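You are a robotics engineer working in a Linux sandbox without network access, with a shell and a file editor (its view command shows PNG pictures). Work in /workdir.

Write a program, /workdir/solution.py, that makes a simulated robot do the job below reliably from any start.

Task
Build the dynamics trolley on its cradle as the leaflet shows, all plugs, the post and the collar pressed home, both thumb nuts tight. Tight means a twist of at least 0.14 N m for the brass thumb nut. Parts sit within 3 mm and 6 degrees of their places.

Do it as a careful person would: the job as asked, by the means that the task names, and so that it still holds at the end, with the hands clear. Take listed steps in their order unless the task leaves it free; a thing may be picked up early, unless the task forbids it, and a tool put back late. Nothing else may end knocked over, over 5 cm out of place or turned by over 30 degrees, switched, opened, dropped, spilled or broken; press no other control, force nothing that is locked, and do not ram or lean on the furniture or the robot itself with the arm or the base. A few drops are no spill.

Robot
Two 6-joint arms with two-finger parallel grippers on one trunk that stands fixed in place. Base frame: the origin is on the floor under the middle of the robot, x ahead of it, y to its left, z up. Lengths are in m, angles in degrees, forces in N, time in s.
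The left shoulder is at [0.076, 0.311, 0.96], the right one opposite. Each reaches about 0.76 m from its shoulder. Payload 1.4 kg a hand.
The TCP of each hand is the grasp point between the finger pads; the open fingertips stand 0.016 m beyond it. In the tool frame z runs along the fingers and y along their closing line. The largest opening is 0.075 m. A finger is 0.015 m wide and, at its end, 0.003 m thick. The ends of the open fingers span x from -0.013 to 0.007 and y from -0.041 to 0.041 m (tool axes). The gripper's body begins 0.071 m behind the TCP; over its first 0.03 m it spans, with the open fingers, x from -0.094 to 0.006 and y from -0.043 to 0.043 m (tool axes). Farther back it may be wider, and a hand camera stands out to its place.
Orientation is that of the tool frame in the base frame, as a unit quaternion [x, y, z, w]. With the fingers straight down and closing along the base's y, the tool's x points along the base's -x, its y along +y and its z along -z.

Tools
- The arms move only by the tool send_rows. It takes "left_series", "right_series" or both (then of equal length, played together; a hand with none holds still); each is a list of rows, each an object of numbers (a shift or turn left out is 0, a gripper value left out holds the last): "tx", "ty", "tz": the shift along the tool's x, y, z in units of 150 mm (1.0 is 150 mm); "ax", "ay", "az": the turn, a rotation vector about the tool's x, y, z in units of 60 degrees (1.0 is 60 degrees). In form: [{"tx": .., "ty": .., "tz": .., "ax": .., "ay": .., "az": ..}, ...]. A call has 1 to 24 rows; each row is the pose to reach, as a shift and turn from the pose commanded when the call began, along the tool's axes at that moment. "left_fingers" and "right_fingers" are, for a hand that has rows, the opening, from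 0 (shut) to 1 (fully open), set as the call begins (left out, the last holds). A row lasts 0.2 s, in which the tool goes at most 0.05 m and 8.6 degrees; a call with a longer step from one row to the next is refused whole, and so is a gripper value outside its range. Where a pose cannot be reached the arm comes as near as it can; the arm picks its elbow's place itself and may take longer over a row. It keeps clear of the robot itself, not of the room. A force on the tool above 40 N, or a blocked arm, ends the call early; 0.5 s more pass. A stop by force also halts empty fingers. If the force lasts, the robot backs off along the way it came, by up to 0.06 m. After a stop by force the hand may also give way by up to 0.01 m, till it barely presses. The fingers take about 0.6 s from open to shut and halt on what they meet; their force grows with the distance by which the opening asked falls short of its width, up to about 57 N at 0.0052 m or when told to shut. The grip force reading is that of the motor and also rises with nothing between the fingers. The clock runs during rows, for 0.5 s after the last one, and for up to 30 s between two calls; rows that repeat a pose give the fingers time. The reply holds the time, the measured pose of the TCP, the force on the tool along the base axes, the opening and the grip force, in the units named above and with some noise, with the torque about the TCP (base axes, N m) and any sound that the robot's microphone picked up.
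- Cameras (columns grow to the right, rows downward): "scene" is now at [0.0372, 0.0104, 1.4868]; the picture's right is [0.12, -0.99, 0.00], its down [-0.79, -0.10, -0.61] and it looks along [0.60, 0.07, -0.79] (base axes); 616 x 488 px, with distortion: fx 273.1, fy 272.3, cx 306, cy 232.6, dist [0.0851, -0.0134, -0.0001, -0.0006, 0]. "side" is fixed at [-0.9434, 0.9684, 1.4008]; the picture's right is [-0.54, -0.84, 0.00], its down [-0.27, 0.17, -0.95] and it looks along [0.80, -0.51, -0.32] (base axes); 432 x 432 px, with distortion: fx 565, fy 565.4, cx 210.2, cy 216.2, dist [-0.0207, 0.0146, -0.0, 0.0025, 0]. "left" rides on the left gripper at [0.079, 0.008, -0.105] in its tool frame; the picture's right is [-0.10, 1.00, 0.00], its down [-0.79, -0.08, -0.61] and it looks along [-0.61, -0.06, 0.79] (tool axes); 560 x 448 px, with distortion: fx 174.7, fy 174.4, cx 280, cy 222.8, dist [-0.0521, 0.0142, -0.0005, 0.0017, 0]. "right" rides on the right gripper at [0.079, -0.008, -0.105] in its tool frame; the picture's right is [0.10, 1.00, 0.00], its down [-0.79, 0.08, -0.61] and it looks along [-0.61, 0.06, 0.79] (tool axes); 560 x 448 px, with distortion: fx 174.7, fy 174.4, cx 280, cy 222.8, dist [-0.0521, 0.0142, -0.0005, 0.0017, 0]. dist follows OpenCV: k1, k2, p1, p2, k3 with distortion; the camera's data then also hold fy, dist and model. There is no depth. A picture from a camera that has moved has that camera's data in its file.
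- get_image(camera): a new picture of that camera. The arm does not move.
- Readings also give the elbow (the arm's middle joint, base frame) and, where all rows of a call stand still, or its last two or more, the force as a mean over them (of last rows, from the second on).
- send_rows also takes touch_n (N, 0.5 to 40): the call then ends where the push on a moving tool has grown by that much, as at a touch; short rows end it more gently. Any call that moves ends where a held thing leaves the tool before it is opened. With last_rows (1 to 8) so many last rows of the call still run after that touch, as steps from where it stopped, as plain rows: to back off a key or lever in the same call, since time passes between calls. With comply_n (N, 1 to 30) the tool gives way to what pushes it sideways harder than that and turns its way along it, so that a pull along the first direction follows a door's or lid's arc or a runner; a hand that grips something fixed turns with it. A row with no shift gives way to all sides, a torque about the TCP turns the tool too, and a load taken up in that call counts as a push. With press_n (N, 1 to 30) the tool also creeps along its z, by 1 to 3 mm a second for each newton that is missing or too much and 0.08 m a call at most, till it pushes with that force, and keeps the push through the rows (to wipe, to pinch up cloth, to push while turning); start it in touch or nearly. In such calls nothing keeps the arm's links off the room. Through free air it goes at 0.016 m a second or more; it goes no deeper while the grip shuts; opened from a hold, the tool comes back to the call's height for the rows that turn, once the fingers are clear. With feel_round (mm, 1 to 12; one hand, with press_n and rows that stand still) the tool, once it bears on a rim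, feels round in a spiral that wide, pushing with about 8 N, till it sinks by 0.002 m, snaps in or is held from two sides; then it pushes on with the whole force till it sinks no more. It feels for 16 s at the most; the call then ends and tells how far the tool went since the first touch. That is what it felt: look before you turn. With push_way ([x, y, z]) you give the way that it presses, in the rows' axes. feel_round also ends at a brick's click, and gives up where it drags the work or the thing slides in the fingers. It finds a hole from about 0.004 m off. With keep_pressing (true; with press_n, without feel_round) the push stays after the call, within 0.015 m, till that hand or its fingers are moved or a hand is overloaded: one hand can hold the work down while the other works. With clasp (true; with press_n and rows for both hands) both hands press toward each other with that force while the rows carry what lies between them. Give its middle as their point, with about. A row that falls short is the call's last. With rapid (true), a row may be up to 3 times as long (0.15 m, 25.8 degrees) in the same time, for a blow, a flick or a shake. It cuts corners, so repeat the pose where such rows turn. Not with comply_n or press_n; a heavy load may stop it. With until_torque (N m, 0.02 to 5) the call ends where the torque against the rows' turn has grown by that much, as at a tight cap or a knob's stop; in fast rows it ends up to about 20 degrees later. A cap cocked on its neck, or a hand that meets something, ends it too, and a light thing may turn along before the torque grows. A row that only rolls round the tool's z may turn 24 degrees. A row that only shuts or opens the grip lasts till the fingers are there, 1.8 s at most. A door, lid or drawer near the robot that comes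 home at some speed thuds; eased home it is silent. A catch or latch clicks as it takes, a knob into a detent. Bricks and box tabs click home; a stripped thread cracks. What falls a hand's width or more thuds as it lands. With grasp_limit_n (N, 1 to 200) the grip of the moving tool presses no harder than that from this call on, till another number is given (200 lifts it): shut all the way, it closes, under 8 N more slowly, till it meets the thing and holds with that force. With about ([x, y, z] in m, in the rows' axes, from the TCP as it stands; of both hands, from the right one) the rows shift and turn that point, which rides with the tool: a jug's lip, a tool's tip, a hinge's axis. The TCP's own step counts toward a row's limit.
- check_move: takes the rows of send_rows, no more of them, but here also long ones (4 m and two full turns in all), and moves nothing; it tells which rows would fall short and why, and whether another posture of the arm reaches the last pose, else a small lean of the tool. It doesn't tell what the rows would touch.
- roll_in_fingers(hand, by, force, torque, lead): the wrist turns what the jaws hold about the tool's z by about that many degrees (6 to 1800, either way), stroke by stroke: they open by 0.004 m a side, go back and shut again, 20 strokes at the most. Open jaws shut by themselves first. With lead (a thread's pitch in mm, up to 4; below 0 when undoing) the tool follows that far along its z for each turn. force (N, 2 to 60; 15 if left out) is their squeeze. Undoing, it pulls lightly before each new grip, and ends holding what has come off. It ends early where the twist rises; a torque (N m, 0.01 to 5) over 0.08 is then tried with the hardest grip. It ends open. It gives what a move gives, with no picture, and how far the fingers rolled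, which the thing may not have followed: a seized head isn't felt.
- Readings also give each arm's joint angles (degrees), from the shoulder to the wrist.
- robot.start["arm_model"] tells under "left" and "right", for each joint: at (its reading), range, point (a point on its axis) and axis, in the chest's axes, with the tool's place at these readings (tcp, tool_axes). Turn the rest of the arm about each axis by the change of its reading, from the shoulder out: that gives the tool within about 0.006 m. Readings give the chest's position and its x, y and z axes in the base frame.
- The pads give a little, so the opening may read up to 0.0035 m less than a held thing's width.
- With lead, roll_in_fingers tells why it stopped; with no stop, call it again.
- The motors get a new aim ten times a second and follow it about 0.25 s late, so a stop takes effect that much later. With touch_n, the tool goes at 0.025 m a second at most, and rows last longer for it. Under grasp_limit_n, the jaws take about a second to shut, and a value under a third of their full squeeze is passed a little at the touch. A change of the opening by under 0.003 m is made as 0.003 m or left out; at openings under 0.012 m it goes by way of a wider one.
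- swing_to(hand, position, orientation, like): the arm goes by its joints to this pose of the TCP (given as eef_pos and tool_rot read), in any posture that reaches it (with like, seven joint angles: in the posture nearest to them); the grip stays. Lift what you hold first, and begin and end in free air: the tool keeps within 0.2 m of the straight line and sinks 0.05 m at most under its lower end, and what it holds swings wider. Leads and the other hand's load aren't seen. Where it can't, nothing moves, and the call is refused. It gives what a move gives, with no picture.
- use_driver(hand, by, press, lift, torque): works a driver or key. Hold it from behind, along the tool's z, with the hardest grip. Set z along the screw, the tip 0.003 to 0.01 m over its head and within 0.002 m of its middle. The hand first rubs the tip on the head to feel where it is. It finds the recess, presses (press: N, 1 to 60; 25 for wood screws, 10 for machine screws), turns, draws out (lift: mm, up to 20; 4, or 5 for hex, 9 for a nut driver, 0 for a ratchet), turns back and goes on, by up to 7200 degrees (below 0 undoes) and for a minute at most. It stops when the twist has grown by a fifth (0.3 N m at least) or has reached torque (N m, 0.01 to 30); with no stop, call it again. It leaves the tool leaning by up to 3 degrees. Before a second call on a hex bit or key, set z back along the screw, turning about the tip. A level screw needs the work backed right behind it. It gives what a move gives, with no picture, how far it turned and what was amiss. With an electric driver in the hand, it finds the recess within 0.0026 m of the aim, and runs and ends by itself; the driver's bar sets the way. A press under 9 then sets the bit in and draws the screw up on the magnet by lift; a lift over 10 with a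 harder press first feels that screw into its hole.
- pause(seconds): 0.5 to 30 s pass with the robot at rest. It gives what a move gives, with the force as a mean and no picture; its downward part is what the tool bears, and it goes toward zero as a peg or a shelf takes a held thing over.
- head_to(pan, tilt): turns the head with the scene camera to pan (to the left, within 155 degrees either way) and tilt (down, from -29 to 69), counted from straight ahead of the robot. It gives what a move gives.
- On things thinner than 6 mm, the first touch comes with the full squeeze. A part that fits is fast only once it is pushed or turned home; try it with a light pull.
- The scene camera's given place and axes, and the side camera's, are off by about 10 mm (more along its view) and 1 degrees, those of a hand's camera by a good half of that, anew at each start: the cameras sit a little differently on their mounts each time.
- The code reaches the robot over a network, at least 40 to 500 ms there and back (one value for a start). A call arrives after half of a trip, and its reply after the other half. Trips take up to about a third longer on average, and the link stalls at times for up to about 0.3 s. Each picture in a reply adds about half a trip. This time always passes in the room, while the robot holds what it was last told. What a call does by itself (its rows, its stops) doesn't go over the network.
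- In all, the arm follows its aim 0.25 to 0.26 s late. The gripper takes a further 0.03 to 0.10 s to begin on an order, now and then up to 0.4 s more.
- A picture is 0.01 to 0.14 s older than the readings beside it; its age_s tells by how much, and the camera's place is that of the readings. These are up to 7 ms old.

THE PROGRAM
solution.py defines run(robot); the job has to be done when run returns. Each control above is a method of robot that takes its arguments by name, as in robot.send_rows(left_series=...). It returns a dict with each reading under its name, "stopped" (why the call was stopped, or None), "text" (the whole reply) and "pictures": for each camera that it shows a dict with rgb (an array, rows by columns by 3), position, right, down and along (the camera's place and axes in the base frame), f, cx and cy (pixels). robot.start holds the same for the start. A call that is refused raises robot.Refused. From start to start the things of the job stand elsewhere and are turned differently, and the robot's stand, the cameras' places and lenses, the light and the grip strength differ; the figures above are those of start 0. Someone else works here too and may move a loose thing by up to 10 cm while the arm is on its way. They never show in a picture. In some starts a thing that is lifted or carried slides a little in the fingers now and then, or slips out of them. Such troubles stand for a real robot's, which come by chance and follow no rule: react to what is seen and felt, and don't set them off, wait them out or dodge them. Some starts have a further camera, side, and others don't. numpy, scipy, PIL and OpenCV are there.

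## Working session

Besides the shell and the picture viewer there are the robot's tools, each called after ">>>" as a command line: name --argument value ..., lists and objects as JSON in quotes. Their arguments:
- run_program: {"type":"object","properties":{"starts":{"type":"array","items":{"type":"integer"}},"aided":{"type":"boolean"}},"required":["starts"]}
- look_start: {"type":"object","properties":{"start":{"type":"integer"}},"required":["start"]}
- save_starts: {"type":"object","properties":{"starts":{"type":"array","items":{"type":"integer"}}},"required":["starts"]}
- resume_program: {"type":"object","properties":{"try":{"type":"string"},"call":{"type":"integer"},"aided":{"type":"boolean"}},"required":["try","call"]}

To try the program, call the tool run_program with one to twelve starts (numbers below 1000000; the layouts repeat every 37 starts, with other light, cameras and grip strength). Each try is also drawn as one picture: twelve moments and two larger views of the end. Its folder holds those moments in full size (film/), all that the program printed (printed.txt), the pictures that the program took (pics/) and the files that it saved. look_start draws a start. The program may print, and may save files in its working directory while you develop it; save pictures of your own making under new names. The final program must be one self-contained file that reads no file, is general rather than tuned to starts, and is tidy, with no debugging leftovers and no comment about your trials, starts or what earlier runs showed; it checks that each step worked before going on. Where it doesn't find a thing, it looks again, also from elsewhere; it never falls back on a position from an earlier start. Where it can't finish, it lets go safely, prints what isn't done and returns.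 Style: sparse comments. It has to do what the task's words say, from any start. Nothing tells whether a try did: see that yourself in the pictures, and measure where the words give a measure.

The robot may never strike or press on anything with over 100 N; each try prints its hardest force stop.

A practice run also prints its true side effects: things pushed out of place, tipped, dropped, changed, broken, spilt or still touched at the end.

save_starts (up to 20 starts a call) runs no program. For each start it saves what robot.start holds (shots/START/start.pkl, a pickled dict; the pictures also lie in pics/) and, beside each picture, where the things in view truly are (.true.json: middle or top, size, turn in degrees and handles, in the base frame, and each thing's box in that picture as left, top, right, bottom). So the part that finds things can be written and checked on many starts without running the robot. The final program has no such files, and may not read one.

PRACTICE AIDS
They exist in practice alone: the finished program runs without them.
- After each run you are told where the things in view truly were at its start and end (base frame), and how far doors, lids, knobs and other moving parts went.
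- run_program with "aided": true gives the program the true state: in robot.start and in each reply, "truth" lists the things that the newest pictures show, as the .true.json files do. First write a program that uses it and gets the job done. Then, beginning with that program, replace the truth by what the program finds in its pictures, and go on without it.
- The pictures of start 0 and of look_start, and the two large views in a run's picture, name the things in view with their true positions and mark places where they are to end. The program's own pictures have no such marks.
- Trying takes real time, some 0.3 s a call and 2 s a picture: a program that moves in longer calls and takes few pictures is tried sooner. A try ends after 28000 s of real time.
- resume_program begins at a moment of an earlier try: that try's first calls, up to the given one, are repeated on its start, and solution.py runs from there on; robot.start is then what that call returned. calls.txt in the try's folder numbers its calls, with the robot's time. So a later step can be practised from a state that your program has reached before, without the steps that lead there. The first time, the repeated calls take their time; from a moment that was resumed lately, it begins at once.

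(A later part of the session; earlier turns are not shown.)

```bash
cd /workdir && wc -l src/*.py dev/*.py
```

```text
   207 src/a_geom.py
   148 src/b_models.py
   132 src/c_view.py
    64 src/d_chain.py
   172 src/e_belief.py
   112 src/f_hand.py
   243 src/g_cell.py
   220 src/h_find.py
   182 src/i_plan.py
   214 src/j_build.py
    29 src/k_turn.py
    58 dev/ba.py
    53 dev/ba2.py
     7 dev/ed.py
    37 dev/ex.py
    20 dev/go.py
   108 dev/lib.py
    17 dev/mock.py
    49 dev/models.py
     1 dev/models_over.py
    10 dev/plot.py
    18 dev/show.py
     9 dev/truth.py
  2110 total
```

```bash
cd /workdir && cat src/a_geom.py src/b_models.py
```

```text
"""Builds the dynamics trolley. Lengths are in mm, poses are 4 x 4 matrices."""
import bisect
import collections
import functools
import heapq
import itertools

import cv2
import numpy as np
from scipy.spatial import ConvexHull
from scipy.spatial.transform import Rotation

EX, EY, EZ = np.eye(3)
HANDS = ('left', 'right')


def at(x=0.0, y=0.0, z=0.0):
    T = np.eye(4)
    T[:3, 3] = x, y, z
    return T


def step(d):
    """The pose for a shift d[:3] and a rotation vector d[3:]."""
    T = at(*d[:3])
    T[:3, :3] = cv2.Rodrigues(np.array(d[3:], float))[0]
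    return T


def rotvec(R):
    w = np.array([R[2, 1] - R[1, 2], R[0, 2] - R[2, 0], R[1, 0] - R[0, 1]]) / 2
    s, c = np.linalg.norm(w), (R[0, 0] + R[1, 1] + R[2, 2] - 1) / 2
    if s > 1e-6:
        return w * np.arctan2(s, c) / s
    return w if c > 0 else Rotation.from_matrix(R[:3, :3]).as_rotvec()


def unstep(T):
    return np.r_[T[:3, 3], rotvec(T)]


def turn(axis, degrees):
    return step(np.r_[0, 0, 0, np.asarray(axis) * np.radians(degrees)])


def inv(T):
    out = T.copy()
    out[..., :3, :3] = np.swapaxes(T[..., :3, :3], -1, -2)
    out[..., :3, 3:] = -out[..., :3, :3] @ T[..., :3, 3:]
    return out


def apply(T, points):
    if T.ndim == 2:
        return np.asarray(points) @ T[:3, :3].T + T[:3, 3]
    return points @ np.swapaxes(T[..., :3, :3], -1, -2) + T[..., None, :3, 3]


def blend(A, B, share):
    return A @ step(unstep(inv(A) @ B) * share)


def angle(A, B):
    return np.degrees(np.linalg.norm(rotvec(A[:3, :3].T @ B[:3, :3])))


def norm(v):
    return np.linalg.norm(v, axis=-1)


def unit(v):
    return v / np.maximum(norm(v)[..., None], 1e-12)


def skew(v):
    return np.array([[0, -v[2], v[1]], [v[2], 0, -v[0]], [-v[1], v[0], 0]])


def twist_map(T):
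    """Maps a small step in the frame T to a twist about the world's origin."""
    R = T[:3, :3]
    return np.block([[R, skew(T[:3, 3]) @ R], [np.zeros((3, 3)), R]])


class Solid:
    """A convex piece of one colour. Colour None hides what lies behind it."""

    def __init__(self, corners, colour, drawn=True, hard=True):
        self.corners = np.array(corners, float)
        self.colour = colour
        self.drawn = drawn and colour is not None
        self.hard = hard
        self.hull = ConvexHull(self.corners)
        eq = self.hull.equations
        self.planes = eq[np.unique(eq.round(5) + 0.0, axis=0, return_index=True)[1]]

    def edges(self):
        """Corner pairs with the normals of the two faces that meet there."""
        hull = self.hull
        for a, (simplex, others) in enumerate(zip(hull.simplices, hull.neighbors)):
            for k, b in enumerate(others):
                n, m = hull.equations[a, :3], hull.equations[b, :3]
                if a < b and n @ m < 0.9999:
                    yield simplex[k - 1], simplex[k - 2], n, m


def box(x, y, z, colour, **kw):
    """Each extent is a pair of bounds or a half width."""
    spans = [(-s, s) if np.isscalar(s) else s for s in (x, y, z)]
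    return Solid(list(itertools.product(*spans)), colour, **kw)


def rod(axis, centre, span, radius, colour, tip=None, **kw):
    """A cylinder or cone along axis 0, 1 or 2; centre gives the two other coordinates."""
    a = np.linspace(0, 2 * np.pi, 32 if radius > 8 else 20, endpoint=False)
    ring = np.c_[np.cos(a), np.sin(a)]
    ends = zip(span, (radius, radius if tip is None else tip))
    return Solid(np.vstack([np.insert(ring * r + centre, axis, h, 1) for h, r in ends]), colour, **kw)


def hole(x, y, z, radius, colour):
    return rod(2, (x, y), (z - 0.1, z + 0.05), radius, colour, hard=False)


class Shape:
    def __init__(self, *solids):
        self.solids = solids
        self.corners = np.vstack([s.corners for s in solids])
        self.low = np.array([s.corners.min(0) for s in solids])
        self.high = np.array([s.corners.max(0) for s in solids])
        self.centres = (self.low + self.high) / 2
        self.radii = norm(self.high - self.low) / 2
        self.centre = (self.low.min(0) + self.high.max(0)) / 2
        self.radius = norm(self.corners - self.centre).max()
        self.colours = np.array([s.colour or (-1, -1, -1) for s in solids], float)
        rows, first = [], 0
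        for k, s in enumerate(solids):
            for i, j, n, m in s.edges() if s.drawn else ():
                length = norm(s.corners[j] - s.corners[i])
                count = int(length / 0.9) + 1
                t = (np.arange(count) + 0.5) / count
                rows.append(np.c_[t, np.tile(np.r_[first + i, first + j, k, length / count, n, m], (count, 1))])
            first += len(s.corners)
        rows = np.vstack(rows) if rows else np.zeros((0, 11))
        self.share, self.ends, self.owner = rows[:, :1], rows[:, 1:3].astype(int), rows[:, 3].astype(int)
        self.length, self.faces = rows[:, 4], rows[:, 5:].reshape(-1, 2, 3)
        a, b = self.corners[self.ends.T]
        self.points, self.tangents = a + (b - a) * self.share, unit(b - a)
        self._skins = {}

    def skin(self, spacing):
        """Points on the surface, for clearance checks."""
        if spacing not in self._skins:
            hard = [s for s in self.solids if s.hard]
            points = [s.corners for s in hard]
            for tri in np.vstack([s.corners[s.hull.simplices] for s in hard]):
                n = int(norm(tri - np.roll(tri, 1, 0)).max() / spacing) + 1
                points.append(np.array([(i, j, n - i - j) for i in range(n + 1) for j in range(n + 1 - i)]) / n @ tri)
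            points = np.vstack(points)
            self._skins[spacing] = points[np.unique(np.round(points / spacing) + 0.0, axis=0, return_index=True)[1]]
        return self._skins[spacing]

    def distance(self, points, limit):
        """Lower bounds of the points' distances to the shape, at most limit; negative inside."""
        out = np.full(points.shape[:-1], float(limit))
        near = ((points > self.low.min(0) - limit) & (points < self.high.max(0) + limit)).all(-1)
        if near.any():
            points, best = points[near], out[near]
            for k in np.flatnonzero((self.low - limit < points.max(0)).all(1) & (self.high + limit > points.min(0)).all(1)):
                solid = self.solids[k]
                gap = np.maximum(self.low[k] - points, points - self.high[k])
                close = np.flatnonzero(np.maximum(np.maximum(gap[:, 0], gap[:, 1]), gap[:, 2]) < best)
                if solid.hard and len(close):
                    inner = (solid.planes[:, :3] @ points[close].T + solid.planes[:, 3:]).max(0)
                    inner = np.where(inner > 0, np.maximum(inner, norm(np.maximum(gap[close], 0))), inner)
                    best[close] = np.minimum(best[close], inner)
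            out[near] = best
        return out


def cast(origin, rays, bodies):
    """For each ray the first hit among (shape, pose) pairs: body, solid and colour."""
    depth = np.full(len(rays), np.inf)
    body, solid = np.full((2, len(rays)), -1)
    colour = np.full((len(rays), 3), -1.0)
    for b, (shape, T) in enumerate(bodies):
        o = (origin - T[:3, 3]) @ T[:3, :3]
        c = shape.centre - o
        chosen = np.arange(len(rays))
        if c @ c > shape.radius ** 2:
            chosen = np.flatnonzero(rays @ (T[:3, :3] @ c) > np.sqrt(c @ c - shape.radius ** 2))
            if not len(chosen):
                continue
        d = rays[chosen] @ T[:3, :3]
        c = shape.centres - o
        reach = (c * c).sum(1) - shape.radii ** 2
        near = c @ d.T > np.where(reach > 0, np.sqrt(np.abs(reach)), -np.inf)[:, None]
        for k in np.flatnonzero(near.any(1)):
            planes = shape.solids[k].planes
            rate = planes[:, :3] @ d[near[k]].T
            t = -(planes[:, :3] @ o + planes[:, 3])[:, None] / np.where(rate == 0, 1e-12, rate)
            enter = np.where(rate < 0, t, -np.inf).max(0)
            i = chosen[near[k]]
            hit = (enter > 0) & (enter < np.where(rate < 0, np.inf, t).min(0)) & (enter < depth[i])
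            i = i[hit]
            depth[i], body[i], solid[i], colour[i] = enter[hit], b, k, shape.colours[k]
    return body, solid, colour
GREY, WOOD, PLATE, BROWN = (150, 150, 138), (175, 132, 86), (70, 69, 70), (112, 70, 38)
BLUE, WHITE, RED, GREEN = (40, 72, 132), (212, 208, 202), (165, 38, 35), (40, 110, 55)
YELLOW, BRASS, BLACK, IRON = (195, 145, 25), (150, 116, 40), (40, 39, 41), (66, 65, 70)
STEEL, ALLOY, FINGER = (160, 157, 155), (150, 148, 152), (68, 67, 67)
BOTH = (-1, 1)


def pins(*places):
    return [rod(2, p, span, 2, (215, 213, 215), tip) for p in places for span, tip in (((-7, 0), 2), ((-7, -10), 0.7))]


def cradle_shape():
    solids = [box(147.7, 58.5, (0, 15.5), PLATE), box(130, 24.6, (15.5, 35.1), BROWN)]
    for s in BOTH:
        solids.append(box((s * 130.5, s * 138.7), 24.6, (15.5, 39.2), BROWN))
        solids += [box((s * 37.5, s * 52.6), (t * 29.5, t * 36.5), (15.5, 39.2), BROWN) for t in BOTH]
    return Shape(*solids)


def chassis_shape():
    solids = [box(130, 29, (35.1, 38.8), BLUE)]
    for s, end, shade in ((-1, WHITE, (85, 82, 76)), (1, RED, (75, 12, 12))):
        solids += [box((s * 110, s * 130), 29, (38.8, 50.7), end), box(84.6, (s * 24.1, s * 29), (38.8, 50.7), BLUE),
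                   rod(2, (s * 52, 0), (38.8, 65), 8, BLUE), rod(2, (s * 52, 0), (65, 82.7), 3, STEEL),
                   box((s * 31, s * 33.3), 17.8, (38.8, 47), BLUE, drawn=False)]
        for t in BOTH:
            x, wall = s * 88 + t * 12.5, (t * 24.1, t * 29)
            solids += [box((x - 7.2, x + 7.2), 8.6, (38.8, 49.2), BLUE), hole(x, 0, 49.2, 2.7, (12, 22, 50)),
                       hole(s * 120, t * 9, 50.7, 2.7, shade), box((s * 91.4, s * 110), wall, (38.8, 50.7), BLUE),
                       box((s * 84.6, s * 91.4), wall, (38.8, 43.7), (185, 182, 176)),
                       box((s * 13, s * 31), (t * 15.6, t * 17.8), (38.8, 47), BLUE, drawn=False)]
    return Shape(*solids)


@functools.lru_cache(64)
def hand_shape(hand, opening):
    """The gripper in its tool frame, with its camera and wrist."""
    levels = [(16, 5.8, -4.7, -0.25, 2.4), (6, 6.2, -15.6, -0.05, 3.9), (-4, 5, -23.7, 0.2, 6.5),
              (-16, 6.5, -35.4, 1.1, 8.6), (-30, 6, -47, 1.7, 15), (-50, 6.5, -80, 2, 28)]
    side = 7.8 if hand == 'left' else -7.8
    solids = [box((-94, 7), 44, (-102, -57), None), rod(2, (-44, 0), (-205, -102), 33, None),
              box((-12, 74), (side - 5, side + 5), (-120, -109), None),
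              box((73, 100), (side - 13, side + 13), (-129, -106), None)]
    for s in BOTH:
        rings = [[(x, s * (opening / 2 + y), z) for x, y in ((front, face), (front, out), (back, face), (back, 0.4 * face + 0.6 * out))]
                 for z, front, back, face, out in levels]
        solids += [Solid(rings[k] + rings[k + 1], FINGER, drawn=k < 4) for k in range(5)]
        solids.append(box((-92, 7), (s * (opening / 2 + 2), s * (opening / 2 + 29)), (-70, -50), None))
    return Shape(*solids)


@functools.lru_cache(None)
def hand_skin(hand, fine):
    """Points on the shut gripper, and the side to which each goes as it opens."""
    shape = hand_shape(hand, 20)
    frame, fingers = Shape(*shape.solids[:4]), Shape(*shape.solids[4:])
    if fine:
        tips, rest = fingers.skin(2.5), fingers.skin(6)
        points = [frame.skin(11), tips[tips[:, 2] > -6], rest[rest[:, 2] <= -6]]
    else:
        corners = np.unique(fingers.corners, axis=0)
        points = [Shape(shape.solids[0], shape.solids[3]).corners, corners[np.isin(corners[:, 2], (16, 6, -16, -50))]]
    side = np.r_[np.zeros(len(points[0])), np.sign(np.vstack(points[1:])[:, 1])][:, None] * EY
    return np.vstack(points) - 10 * side, side


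def hand_points(hand, opening, fine=True):
    points, side = hand_skin(hand, fine)
    return points + side * np.asarray(opening)[..., None, None] / 2


class Kind:
    """A sort of part. holds: (pose, half sizes, axes along which the fingers may close).

    turns: how many turns about z leave it unchanged. travel: from first touch to seated.
    """

    def __init__(self, solids, holds, turns, travel, pressed=False, squeeze=200, flips=False, shows=0.25):
        self.shape = Shape(*solids)
        self.holds, self.travel, self.pressed, self.squeeze = holds, travel, pressed, squeeze
        self.round, self.flips, self.shows = turns > 2, flips, shows
        self.same = np.array([turn(EZ, 360 * k / turns) @ turn(EX, 180 * f) for f in range(1 + flips) for k in range(turns)])
        self.colour = solids[0].colour
        self.grips = None


def disc(radius, height, bore, colour, shade, travel, pressed=False):
    solids = [rod(2, (0, 0), (0, height), radius, colour), hole(0, 0, height, bore, shade)]
    return Kind(solids, [(at(z=height / 2), (0, radius, height / 2), 'y')], 24, travel, pressed)


def make_kinds():
    plug = pins((0, -9), (0, 9))
    block = [(at(0, y, 8.8), (8.7, 7.7, 8.8), 'x') for y in (-8, 8)] + [(at(z=8.8), (8.7, 15.7, 8.8), 'xy')]
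    wheels = [rod(2, (0, 0), (-36.5, 36.5), 2.4, (135, 130, 128))]
    for s in BOTH:
        wheels += [rod(2, (0, 0), (s * 36.5, s * 43.8), 23, BLACK), rod(2, (0, 0), (s * 36.4, s * 43.9), 19.8, (190, 183, 172)),
                   rod(2, (0, 0), (s * 31, s * 36.5), 5, (180, 173, 162), drawn=False)]
    deck = [box(105, 27, (0, 6.2), ALLOY), rod(2, (0, 0), (6.2, 13.8), 12.8, BLACK), hole(0, 0, 13.8, 4, (12, 12, 12)),
            box((-100, -80), 20, (6.2, 11), GREEN)]
    for s in BOTH:
        deck += [hole(s * 52, 0, 6.2, 3.3, (60, 55, 52)), hole(-90, s * 9, 11, 2.5, (18, 50, 25))]
    boss = [(turn(EZ, yaw) @ at(z=10), (12.8, 0, 3.8), 'x') for yaw in range(-60, 61, 15)]
    ring = rod(2, (-14, 0), (7.9, 10.1), 8, None)
    return {
        'wheel set': Kind(wheels, [(at(z=16.5), (0, 2.4, 8), 'y'), (at(z=40.1), (0, 23, 3.6), 'y'),
                                   (at(15, 0, 40.1), (7, 10, 3.7), 'z')], 24, 8, flips=True),
        'ballast': Kind([box(30, 15, (0, 20), IRON)], [(at(z=10), (30, 15, 10), 'xy')], 2, 8),
        'keeper': Kind([box(19.8, 8.6, (0, 14), YELLOW)] + pins((-12.5, 0), (12.5, 0)),
                       [(at(z=7), (19.8, 8.6, 7), 'xyz'), (at(11, 0, 7), (8.8, 8.6, 7), 'y')], 2, 10, True),
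        'tow eye': Kind([box(8.7, 15.7, (0, 17.6), WHITE), ring] + plug, block, 1, 10, True),
        'buffer': Kind([box(8.7, 15.7, (0, 17.6), RED), rod(0, (0, 9), (8.7, 18), 3.8, STEEL),
                        rod(0, (0, 9), (18, 27.3), 7.8, BLACK)] + plug, block, 1, 10, True),
        'deck': Kind(deck, [(at(z=3.1), (15, 27, 3.1), 'y'), *boss], 1, 17.7),
        'nut': disc(11, 14, 3.4, BRASS, (45, 30, 10), 11.5),
        'post': Kind([rod(2, (0, 0), (0, 46), 5.6, (128, 124, 122)), rod(2, (0, 0), (-13, 0), 3.8, STEEL)],
                     [(at(z=30), (0, 5.6, 15), 'y')], 24, 13, True, shows=-1),
        'brass mass': disc(24, 7, 6.5, BRASS, (110, 85, 55), 46),
        'red mass': disc(24, 11, 6.5, RED, (80, 25, 20), 32),
        'clip': Kind([box(9.6, 13.8, (0, 15.4), GREEN), box(14.8, 7, (12, 31.8), GREEN)] + plug,
                     [(at(z=23), (14.8, 7, 8.8), 'xy'), (at(z=7.5), (9.6, 13.8, 7.5), 'xy')], 2, 10, True),
        'collar': disc(12, 14, 6.4, (52, 51, 54), (20, 18, 17), 21, True),
        'card': Kind([box(45, 1, (0, 25.8), BLACK)] + [box((s * 20.2, s * 45), 1, (25.8, 55), BLACK) for s in BOTH],
                     [(at(32.6, 0, 42), (12.4, 1, 13), 'xy'), (at(z=19), (18, 1, 6.8), 'y')], 2, 16),
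    }


ON_ITS_WHEELS = turn(EX, 90)
BOARD = box(125, 140, (0, 22), WOOD)
BOARDS = [
    ([box((s * 60, s * 85), (76, 124), (22, 32), WOOD, drawn=False) for s in BOTH]
     + [hole(83 + s * 12.5, y, 22, 3.3, (55, 38, 20)) for s in BOTH for y in (-105, -45)],
     [('deck', at(0, 100, 32)), ('ballast', at(-60, 35, 22)), ('wheel set', at(-76, -75, 45) @ ON_ITS_WHEELS),
      ('wheel set', at(2, -75, 45) @ ON_ITS_WHEELS), ('keeper', at(83, -45, 22)), ('keeper', at(83, -105, 22))]),
    ([box(30, (110 + s * 1.5, 110 + s * 9), (22, 34), (160, 120, 78)) for s in BOTH],
     [('card', at(0, 110, 22)), ('clip', at(-85, 45, 22)), ('tow eye', at(-5, 45, 22)), ('buffer', at(65, 45, 22)),
      ('brass mass', at(-80, -25, 32)), ('brass mass', at(0, -25, 32)), ('red mass', at(80, -25, 32)),
      ('nut', at(-85, -100, 22)), ('nut', at(-20, -100, 22)), ('collar', at(35, -100, 22)), ('post', at(85, -100, 22))]),
]
# The leaflet's steps: the part, what carries it, and its place there.
STEPS = [
    ('wheel set', 'chassis', at(88, 0, 46.2) @ ON_ITS_WHEELS), ('wheel set', 'chassis', at(-88, 0, 46.2) @ ON_ITS_WHEELS),
    ('ballast', 'chassis', at(0, 0, 38.8)), ('keeper', 'chassis', at(88, 0, 49.2)), ('keeper', 'chassis', at(-88, 0, 49.2)),
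    ('tow eye', 'chassis', at(-120, 0, 50.7)), ('buffer', 'chassis', at(120, 0, 50.7)), ('deck', 'chassis', at(0, 0, 65)),
    ('nut', 'chassis', at(-52, 0, 71.2)), ('nut', 'chassis', at(52, 0, 71.2)), ('post', 'deck', at(0, 0, 13.8)),
    ('brass mass', 'deck', at(0, 0, 13.8)), ('brass mass', 'deck', at(0, 0, 20.8)), ('red mass', 'deck', at(0, 0, 27.8)),
    ('clip', 'deck', at(-90, 0, 11)), ('collar', 'deck', at(0, 0, 38.8)), ('card', 'clip', at(0, 0, 15.4)),
]
```

```bash
cd /workdir && cat src/c_view.py src/d_chain.py src/e_belief.py
```

```text
def tone(rgb):
    """Log brightness and two log colour ratios; their differences ignore exposure and tint."""
    log = np.log(rgb + np.float32(14))
    return log @ np.array([[0.2, 0.9, -0.45], [0.25, -0.9, -0.45], [0.1, 0, 0.9]], np.float32)


def likeness(tones, colour):
    return np.exp(-0.5 * (((tones - tone(np.array(colour))) / (0.25, 0.16, 0.22)) ** 2).sum(-1))


def lookup(image, uv):
    flat = np.asarray(uv, np.float32).reshape(-1, 2)
    padded = np.zeros((len(flat) // 512 * 512 + 512, 2), np.float32)
    padded[:len(flat)] = flat
    out = cv2.remap(image, padded.reshape(-1, 512, 2), None, cv2.INTER_LINEAR, borderMode=cv2.BORDER_REPLICATE)
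    return out.reshape(len(padded), -1)[:len(flat)].reshape(uv.shape[:-1] + (-1,))


class Picture:
    def __init__(self, data):
        self.rgb = np.asarray(data['rgb'], np.float32)
        self.f = np.array([data['f'], data.get('fy', data['f'])])
        self.middle = np.array([data['cx'], data['cy']])
        self.dist = np.array(data.get('dist', np.zeros(5)), float)
        self.size = np.array(self.rgb.shape[1::-1])
        self.stated = at(*np.array(data['position']) * 1000)
        self.stated[:3, :3] = Rotation.from_matrix(np.c_[data['right'], data['down'], data['along']]).as_matrix()
        self._tones = {}

    def tones(self, blur):
        if blur not in self._tones:
            self._tones[blur] = tone(cv2.GaussianBlur(self.rgb, (0, 0), blur))
        return self._tones[blur]

    def project(self, points):
        """Pixels of points in the camera's frame."""
        z = np.maximum(points[..., 2], 1e-3)
        x, y = np.clip(points[..., 0] / z, -3, 3), np.clip(points[..., 1] / z, -3, 3)
        k1, k2, p1, p2, k3 = self.dist
        r2 = x * x + y * y
        s = np.minimum(r2, 5.0 if self.f[0] < 200 else 2.6)
        gain = 1 + s * (k1 + s * (k2 + s * k3))
        u = x * gain + 2 * p1 * x * y + p2 * (r2 + 2 * x * x)
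        v = y * gain + 2 * p2 * x * y + p1 * (r2 + 2 * y * y)
        return np.stack([u, v], -1) * self.f + self.middle

    def rays(self, uv):
        K = np.array([[self.f[0], 0, self.middle[0]], [0, self.f[1], self.middle[1]], [0, 0, 1]])
        xy = cv2.undistortPoints(np.asarray(uv, float).reshape(-1, 1, 2), K, self.dist)[:, 0]
        return unit(np.c_[xy, np.ones(len(xy))])

    def slopes(self, camera, points):
        """Pixels of world points, and their change with a shift of the points."""
        local = apply(inv(camera), points)
        uv = self.project(local)
        return uv, np.stack([self.project(local + 0.01 * e) - uv for e in camera[:3, :3]], -1) * 100

    def inside(self, uv, margin=3):
        return ((uv > margin) & (uv < self.size - 1 - margin)).all(-1)


class Outline:
    """The visible colour edges of some of the bodies, as a camera should show them."""

    def __init__(self, picture, camera, bodies, wanted, spacing=2.0, width=1.6):
        eye, back = camera[:3, 3], inv(camera)
        parts = []
        for b in wanted:
            shape, T = bodies[b]
            sight = shape.points - apply(inv(T), eye)
            facing = np.einsum('nkj,nj->nk', shape.faces, sight) < 0
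            k = np.flatnonzero(facing[:, 0] != facing[:, 1])
            local = apply(back @ T, shape.points[k])
            seen = (local[:, 2] > 15) & picture.inside(picture.project(local))
            k, local = k[seen], local[seen]
            ahead = picture.project(local + 0.01 * shape.tangents[k] @ (back @ T)[:3, :3].T)
            run = np.cumsum(norm(ahead - picture.project(local)) * 100 * shape.length[k]) / spacing
            k = k[np.diff(np.floor(run), prepend=0) > 0]
            out = unit(np.cross(shape.tangents[k], sight[k]))
            out *= np.sign((out * shape.faces[k].sum(1)).sum(1))[:, None]
            R = T[:3, :3].T
            parts.append((np.full(len(k), b), k, shape.owner[k], apply(T, shape.points[k]), shape.tangents[k] @ R, out @ R))
        body, index, owner, points, tangents, out = map(np.concatenate, zip(*parts))
        uv, slope = picture.slopes(camera, points)
        along = unit(np.einsum('nij,nj->ni', slope, tangents))
        normal = np.c_[-along[:, 1], along[:, 0]]
        rate = np.einsum('ni,nij,nj->n', normal, slope, out)
        normal *= np.sign(rate)[:, None]
        offsets = np.array([-width, -0.4, 0.4, width])[:, None, None] / np.maximum(np.abs(rate), 0.05)[:, None]
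        hit, solid, colour = cast(eye, unit(points + offsets * out - eye).reshape(-1, 3), bodies)
        hit, solid, colour = hit.reshape(4, -1), solid.reshape(4, -1), colour.reshape(4, -1, 3)
        inner, outer = 0.4 * colour[0] + 0.6 * colour[1], 0.6 * colour[2] + 0.4 * colour[3]
        keep = (hit[1] == body) & (solid[1] == owner) & (colour[:, :, 0] >= 0).all(0)
        keep &= norm(tone(np.abs(colour[2])) - tone(np.abs(colour[1]))) > 0.12
        self.picture = picture
        self.body, self.index, self.points = body[keep], index[keep], points[keep]
        self.uv, self.slope, self.normal = uv[keep], slope[keep], normal[keep]
        self.inner, self.outer, self.behind = inner[keep], outer[keep], hit[2][keep]
        self.contrast = tone(self.outer) - tone(self.inner)

    def motion(self):
        """How each edge point's pixel follows a twist of its body about the world's origin."""
        return np.concatenate([self.slope, np.cross(self.points[:, None], self.slope)], 2)

    def match(self, uv=None, blur=0.7, reach=1.5, pick=slice(None)):
        """Per edge point, from 1 where the picture has the expected contrast down to -1."""
        uv = self.uv[pick] if uv is None else uv
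        tones, shift, wanted = self.picture.tones(blur), self.normal[pick] * reach, self.contrast[pick]
        found = lookup(tones, uv + shift) - lookup(tones, uv - shift)
        wanted = wanted.astype(np.float32)
        agree = np.einsum('...i,...i->...', found, wanted)
        return 2 * agree / (np.einsum('...i,...i->...', found, found) + (wanted ** 2).sum(-1) + 0.004)

    def measure(self, uv, reach):
        """How far each edge lies from uv along its normal, in pixels, and a weight for that."""
        s = np.arange(-reach - 1.0, reach + 1.01, 0.5)
        side = np.c_[self.normal[:, 1], -self.normal[:, 0]][:, None] * 0.7
        line = uv[:, None] + s[:, None] * self.normal[:, None]
        rgb = sum(lookup(self.picture.rgb, line + k * side) for k in (-1, 0, 1)) / 3
        change = self.outer - self.inner
        grey = unit(self.outer + self.inner)
        way = change - 0.6 * grey * (change * grey).sum(1, keepdims=True)
        profile = np.einsum('nsc,nc->ns', rgb, way / (way * change).sum(1, keepdims=True))
        rise = profile[:, 2:] - profile[:, :-2]
        mid = rise[:, 1:-1]
        peak = (mid >= rise[:, :-2]) & (mid >= rise[:, 2:])
        k = np.argmax(peak * np.minimum(mid, 0.6) * np.exp(-0.5 * (s[2:-2] / reach) ** 2), 1)
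        n = np.arange(len(k))
        a, b, c = rise[n, k], rise[n, k + 1], rise[n, k + 2]
        offset = s[k + 2] + 0.25 * np.clip((a - c) / np.minimum(a - 2 * b + c, -1e-6), -1, 1)
        weight = peak[n, k] * np.clip(b / 0.2, 0, 1) * np.clip(b * norm(change) / 14, 0, 1)
        return offset, weight * np.clip(self.match(uv + offset[:, None] * self.normal) * 2, 0, 1)
class Chain:
    """The kinematics of one arm."""

    STRAIGHT = np.radians([0, 0, 90, 0, 90, 0])

    def __init__(self, model, chest):
        self.used = norm(np.array(model['axis'])) > 0.5
        self.limits = np.radians(model['range'])[self.used]
        self.zero = np.radians(model['at'])[self.used]
        self.points = (np.array(model['point'])[self.used] + chest) * 1000
        self.axes = unit(np.array(model['axis'])[self.used])
        self.tool = at(*(np.array(model['tcp']) + chest) * 1000)
        self.tool[:3, :3] = Rotation.from_matrix(np.transpose(model['tool_axes'])).as_matrix()
        self.tool, self.points, self.axes = self.frames(self.STRAIGHT)
        self.zero = self.STRAIGHT
        self.signs = np.sign((self.axes * [EZ, -EY, -EY, -EY, EZ, EX]).sum(1))
        self.wrist = np.r_[self.points[4, :2], self.points[5, 2]]

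    def frames(self, q):
        """The tool's pose, and a point on each joint's axis with its direction."""
        R, t = np.eye(3), np.zeros(3)
        points, axes = np.empty((2, 6, 3))
        for j, (point, axis) in enumerate(zip(self.points, self.axes)):
            points[j], axes[j] = R @ point + t, R @ axis
            R = R @ cv2.Rodrigues(axis * (q[j] - self.zero[j]))[0]
            t = points[j] - R @ point
        T = at(*t)
        T[:3, :3] = R
        return T @ self.tool, points, axes

    def pose(self, q):
        return self.frames(q)[0]

    def jacobian(self, q, point=np.zeros(3)):
        """Shift of a point that rides with the tool, and the tool's turn, for each joint."""
        _, points, axes = self.frames(q)
        return np.vstack([np.cross(axes, point - points).T, axes.T])

    def solve(self, T):
        """Joint angles for one or many poses; NaN where the arm is too short."""
        D = T @ inv(self.tool)
        ahead, side = D[..., :3, 0], D[..., :3, 1]
        wrist = D[..., :3, :3] @ self.wrist + D[..., :3, 3]
        flat = (wrist - self.points[0])[..., :2] @ [1, 1j]
        yaw = np.angle(flat)
        aim = ahead[..., :2] @ [1, 1j] * np.exp(-1j * yaw)
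        pitch = np.arctan2(ahead[..., 2], aim.real)
        shoulder, elbow, hand, end = np.vstack([self.points[1:4], self.wrist])[:, ::2] @ [1, 1j]
        upper, fore = elbow - shoulder, hand - elbow
        goal = self.points[0, 0] + np.abs(flat) + 1j * wrist[..., 2] - shoulder - (end - hand) * np.exp(1j * pitch)
        cosine = (np.abs(goal) ** 2 - abs(upper) ** 2 - abs(fore) ** 2) / (2 * abs(upper * fore))
        bend = -np.arccos(np.where(np.abs(cosine) <= 1, cosine, np.nan)) - np.angle(fore / upper)
        with np.errstate(invalid='ignore'):
            lift = np.angle(goal / (upper + fore * np.exp(1j * bend)))
        up = np.stack([-np.sin(pitch) * np.cos(yaw), -np.sin(pitch) * np.sin(yaw), np.cos(pitch)], -1)
        roll = np.arctan2((side * up).sum(-1), (side * np.cross(up, ahead)).sum(-1))
        angles = np.stack([yaw, lift, bend, pitch - lift - bend, np.arcsin(np.clip(aim.imag, -1, 1)), roll], -1)
        return self.STRAIGHT + ((angles + np.pi) % (2 * np.pi) - np.pi) * self.signs

    def room(self, q):
        """Degrees left to the nearest joint limit or awkward posture."""
        low = np.maximum(self.limits[:, 0], np.radians([-100, -60, 22, -90, 15, -180]))
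        high = np.minimum(self.limits[:, 1], np.radians([100, 110, 160, 90, 165, 180]))
        return np.nan_to_num(np.degrees(np.minimum(q - low, high - q).min(-1)), nan=-99.0)
def spread(shift, degrees):
    """Standard deviations of a pose, from a number or three for its shift and for its turn."""
    return np.r_[np.ones(3) * shift, np.ones(3) * np.radians(degrees)]


class Belief:
    """One Kalman filter over all poses and over the errors of the arms and cameras."""

    def __init__(self):
        self.cover = np.zeros((0, 0))
        self.owners = []
        self.random = np.random.default_rng(0)

    def enrol(self, owner, sigma):
        n = len(self.cover)
        self.cover = np.pad(self.cover, (0, len(sigma)))
        self.cover[n:, n:] = np.diag(np.square(sigma))
        self.owners.append(owner)
        return slice(n, n + len(sigma))

    def nudge(self, change):
        for owner in self.owners:
            owner.nudge(change[owner.slot])

    def save(self):
        return self.cover.copy(), [(owner.parent, owner.local.copy()) for owner in self.owners]

    def restore(self, saved):
        self.cover = saved[0].copy()
        for owner, (parent, local) in zip(self.owners, saved[1]):
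            owner.parent, owner.local = parent, local.copy()

    def between(self, body, other):
        """How the body's pose relative to the other follows the filter's state, in the body's frame."""
        return twist_map(inv(body.pose)) @ (body.twists() - other.twists())

    def doubt(self, body, other):
        A = self.between(body, other)
        return A @ self.cover @ A.T

    def learn(self, A, gap, sigma):
        gain = np.linalg.solve(A @ self.cover @ A.T + np.diag(np.square(sigma)), A @ self.cover).T
        self.nudge(gain @ gap)
        self.cover -= gain @ A @ self.cover
        self.cover = (self.cover + self.cover.T) / 2

    def search(self, picture, camera, bodies, group, anchor):
        """Tries many poses of the group within its doubt; returns the best as a step in the anchor's frame."""
        scene = [(b.shape, b.pose) for b in bodies]
        wanted = [bodies.index(b) for b in group]
        frame, view, doubt = anchor.pose, camera.pose, self.doubt(anchor, camera)
        best, cloud, prior = np.eye(4), 1.7 * doubt, np.linalg.pinv(doubt, 1e-12)
        for blur, count in ((2.5, 3000), (1.6, 1500), (1.0, 900), (0.7, 500)):
            move = frame @ best @ inv(frame)
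            for k in wanted:
                scene[k] = bodies[k].shape, move @ bodies[k].pose
            outline = Outline(picture, view, scene, wanted, 2.0, 1.6)
            if len(outline.uv) < 10:
                break
            pick = self.random.permutation(len(outline.uv))[:200]
            steps = self.random.multivariate_normal(np.zeros(6), cloud, count, check_valid='ignore')
            steps[0] = 0
            shifts = np.einsum('nij,kj->kni', outline.motion()[pick] @ twist_map(frame @ best), steps)
            if blur > 1 and np.median(norm(shifts)) < 1.2 * blur:
                continue
            total = steps + unstep(best)
            score = outline.match(outline.uv[pick] + shifts, blur, 1.2 * blur + 0.7, pick).mean(1)
            top = np.argsort(0.002 * ((total @ prior) * total).sum(1) - score)[:25]
            best, cloud = best @ step(steps[top[0]]), np.cov(steps[top].T) + 0.02 * cloud
        return unstep(best)

    def fit(self, picture, camera, bodies, group):
        """Matches a group that moves as one to the picture; returns how well each body shows."""
        saved, anchor, n = self.save(), group[0], len(self.cover)
        wanted = [bodies.index(b) for b in group]

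        def trace():
            return Outline(picture, camera.pose, [(b.shape, b.pose) for b in bodies], wanted)

        outline, total = trace(), np.zeros(n)
        if len(outline.uv) < 10:
            return {}
        A = self.between(anchor, camera)
        motion = outline.motion() @ twist_map(anchor.pose) @ A
        if np.median(((motion @ self.cover) * motion).sum((1, 2))) > 1.0:
            found = self.search(picture, camera, bodies, group, anchor)
            total = self.cover @ A.T @ np.linalg.solve(A @ self.cover @ A.T + 1e-12 * np.eye(6), found)
            self.nudge(total)
            outline = trace()
        for reach in (3, 2, 2):
            if len(outline.uv) < 10:
                self.restore(saved)
                return {}
            offset, weight = outline.measure(outline.uv, reach)
            across = np.einsum('ni,nij->nj', outline.normal, outline.motion())
            members = [(outline.body == k, bodies[k].twists() - camera.twists()) for k in wanted if k in outline.body]
            change = np.zeros(n)
            for _ in range(4):
                H, g = np.zeros((n, n)), np.zeros(n)
                for own, twists in members:
                    J, r = across[own], offset[own]
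                    w = weight[own] / (1 + ((r - J @ (twists @ change)) / (reach / 3)) ** 2)
                    w /= 0.3 ** 2 * (1 + w.sum() / 60)
                    # Blur may swell or shrink a whole outline, so its size says little.
                    swell = J.T @ w / (w.sum() + 0.25 ** -2)
                    H += twists.T @ (J.T @ (J * w[:, None]) - np.outer(swell, J.T @ w)) @ twists
                    g += twists.T @ (J.T @ (w * r) - swell * (w @ r))
                after = np.linalg.solve(np.eye(n) + self.cover @ H, self.cover)
                change = after @ (g + H @ total) - total
            self.nudge(change)
            total += change
            outline = trace()
            if norm(change @ np.swapaxes(motion, 1, 2)).max() < 0.4:
                break
        match = outline.match() if len(outline.uv) else np.zeros(0)
        if len(match) < 10 or match.mean() < 0.22:
            self.restore(saved)
            return {b: 0.0 for b in group}
        self.cover = (after + after.T) / 2
        return {bodies[k]: match[outline.body == k].mean() for k in wanted if (outline.body == k).sum() >= 8}

    def see(self, picture, camera, bodies, wanted):
        """Learns from one picture, group by group, the large and well known things first."""
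        todo, scores = list(wanted), {}
        while todo:
            anchor = todo[0]
            slack = [np.diag(self.doubt(b, anchor)) @ np.repeat([1, b.shape.radius ** 2], 3) for b in todo]
            group = [b for b, s in zip(todo, slack) if s < 2.0 ** 2]
            scores.update(self.fit(picture, camera, bodies, group))
            todo = [b for b in todo if b not in group]
        return scores


class Body:
    """A rigid thing, placed relative to its parent."""

    def __init__(self, belief, name, shape, parent, local, sigma):
        self.belief, self.name, self.shape, self.parent, self.local = belief, name, shape, parent, local.copy()
        self.slot = belief.enrol(self, sigma)

    @property
    def pose(self):
        return self.local if self.parent is None else self.parent.pose @ self.local

    def nudge(self, change):
        self.local = self.local @ step(change)

    def twists(self):
        out = np.zeros((6, len(self.belief.cover))) if self.parent is None else self.parent.twists()
        out[:, self.slot] = twist_map(self.pose)
        return out

    def attach(self, parent):
        """Gives the body a new parent and leaves it where it is."""
        F = np.eye(len(self.belief.cover))
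        F[self.slot] = self.belief.between(self, parent)
        self.belief.cover = F @ self.belief.cover @ F.T
        self.parent, self.local = parent, inv(parent.pose) @ self.pose

    def loosen(self, sigma, frame=None):
        """Adds doubt, given about the body's middle along the axes of a frame (the world's if None)."""
        axes = at(*apply(self.pose, self.shape.centre) if self.shape else self.pose[:3, 3])
        if frame is not None:
            axes[:3, :3] = frame[:3, :3]
        G = twist_map(inv(self.pose) @ axes) * sigma
        self.belief.cover[self.slot, self.slot] += G @ G.T

    def put(self, parent, local, sigma):
        """Forgets what was known and starts again from this place."""
        self.parent, self.local = parent, local.copy()
        self.belief.cover[self.slot] = self.belief.cover[:, self.slot] = 0
        self.loosen(sigma)
```

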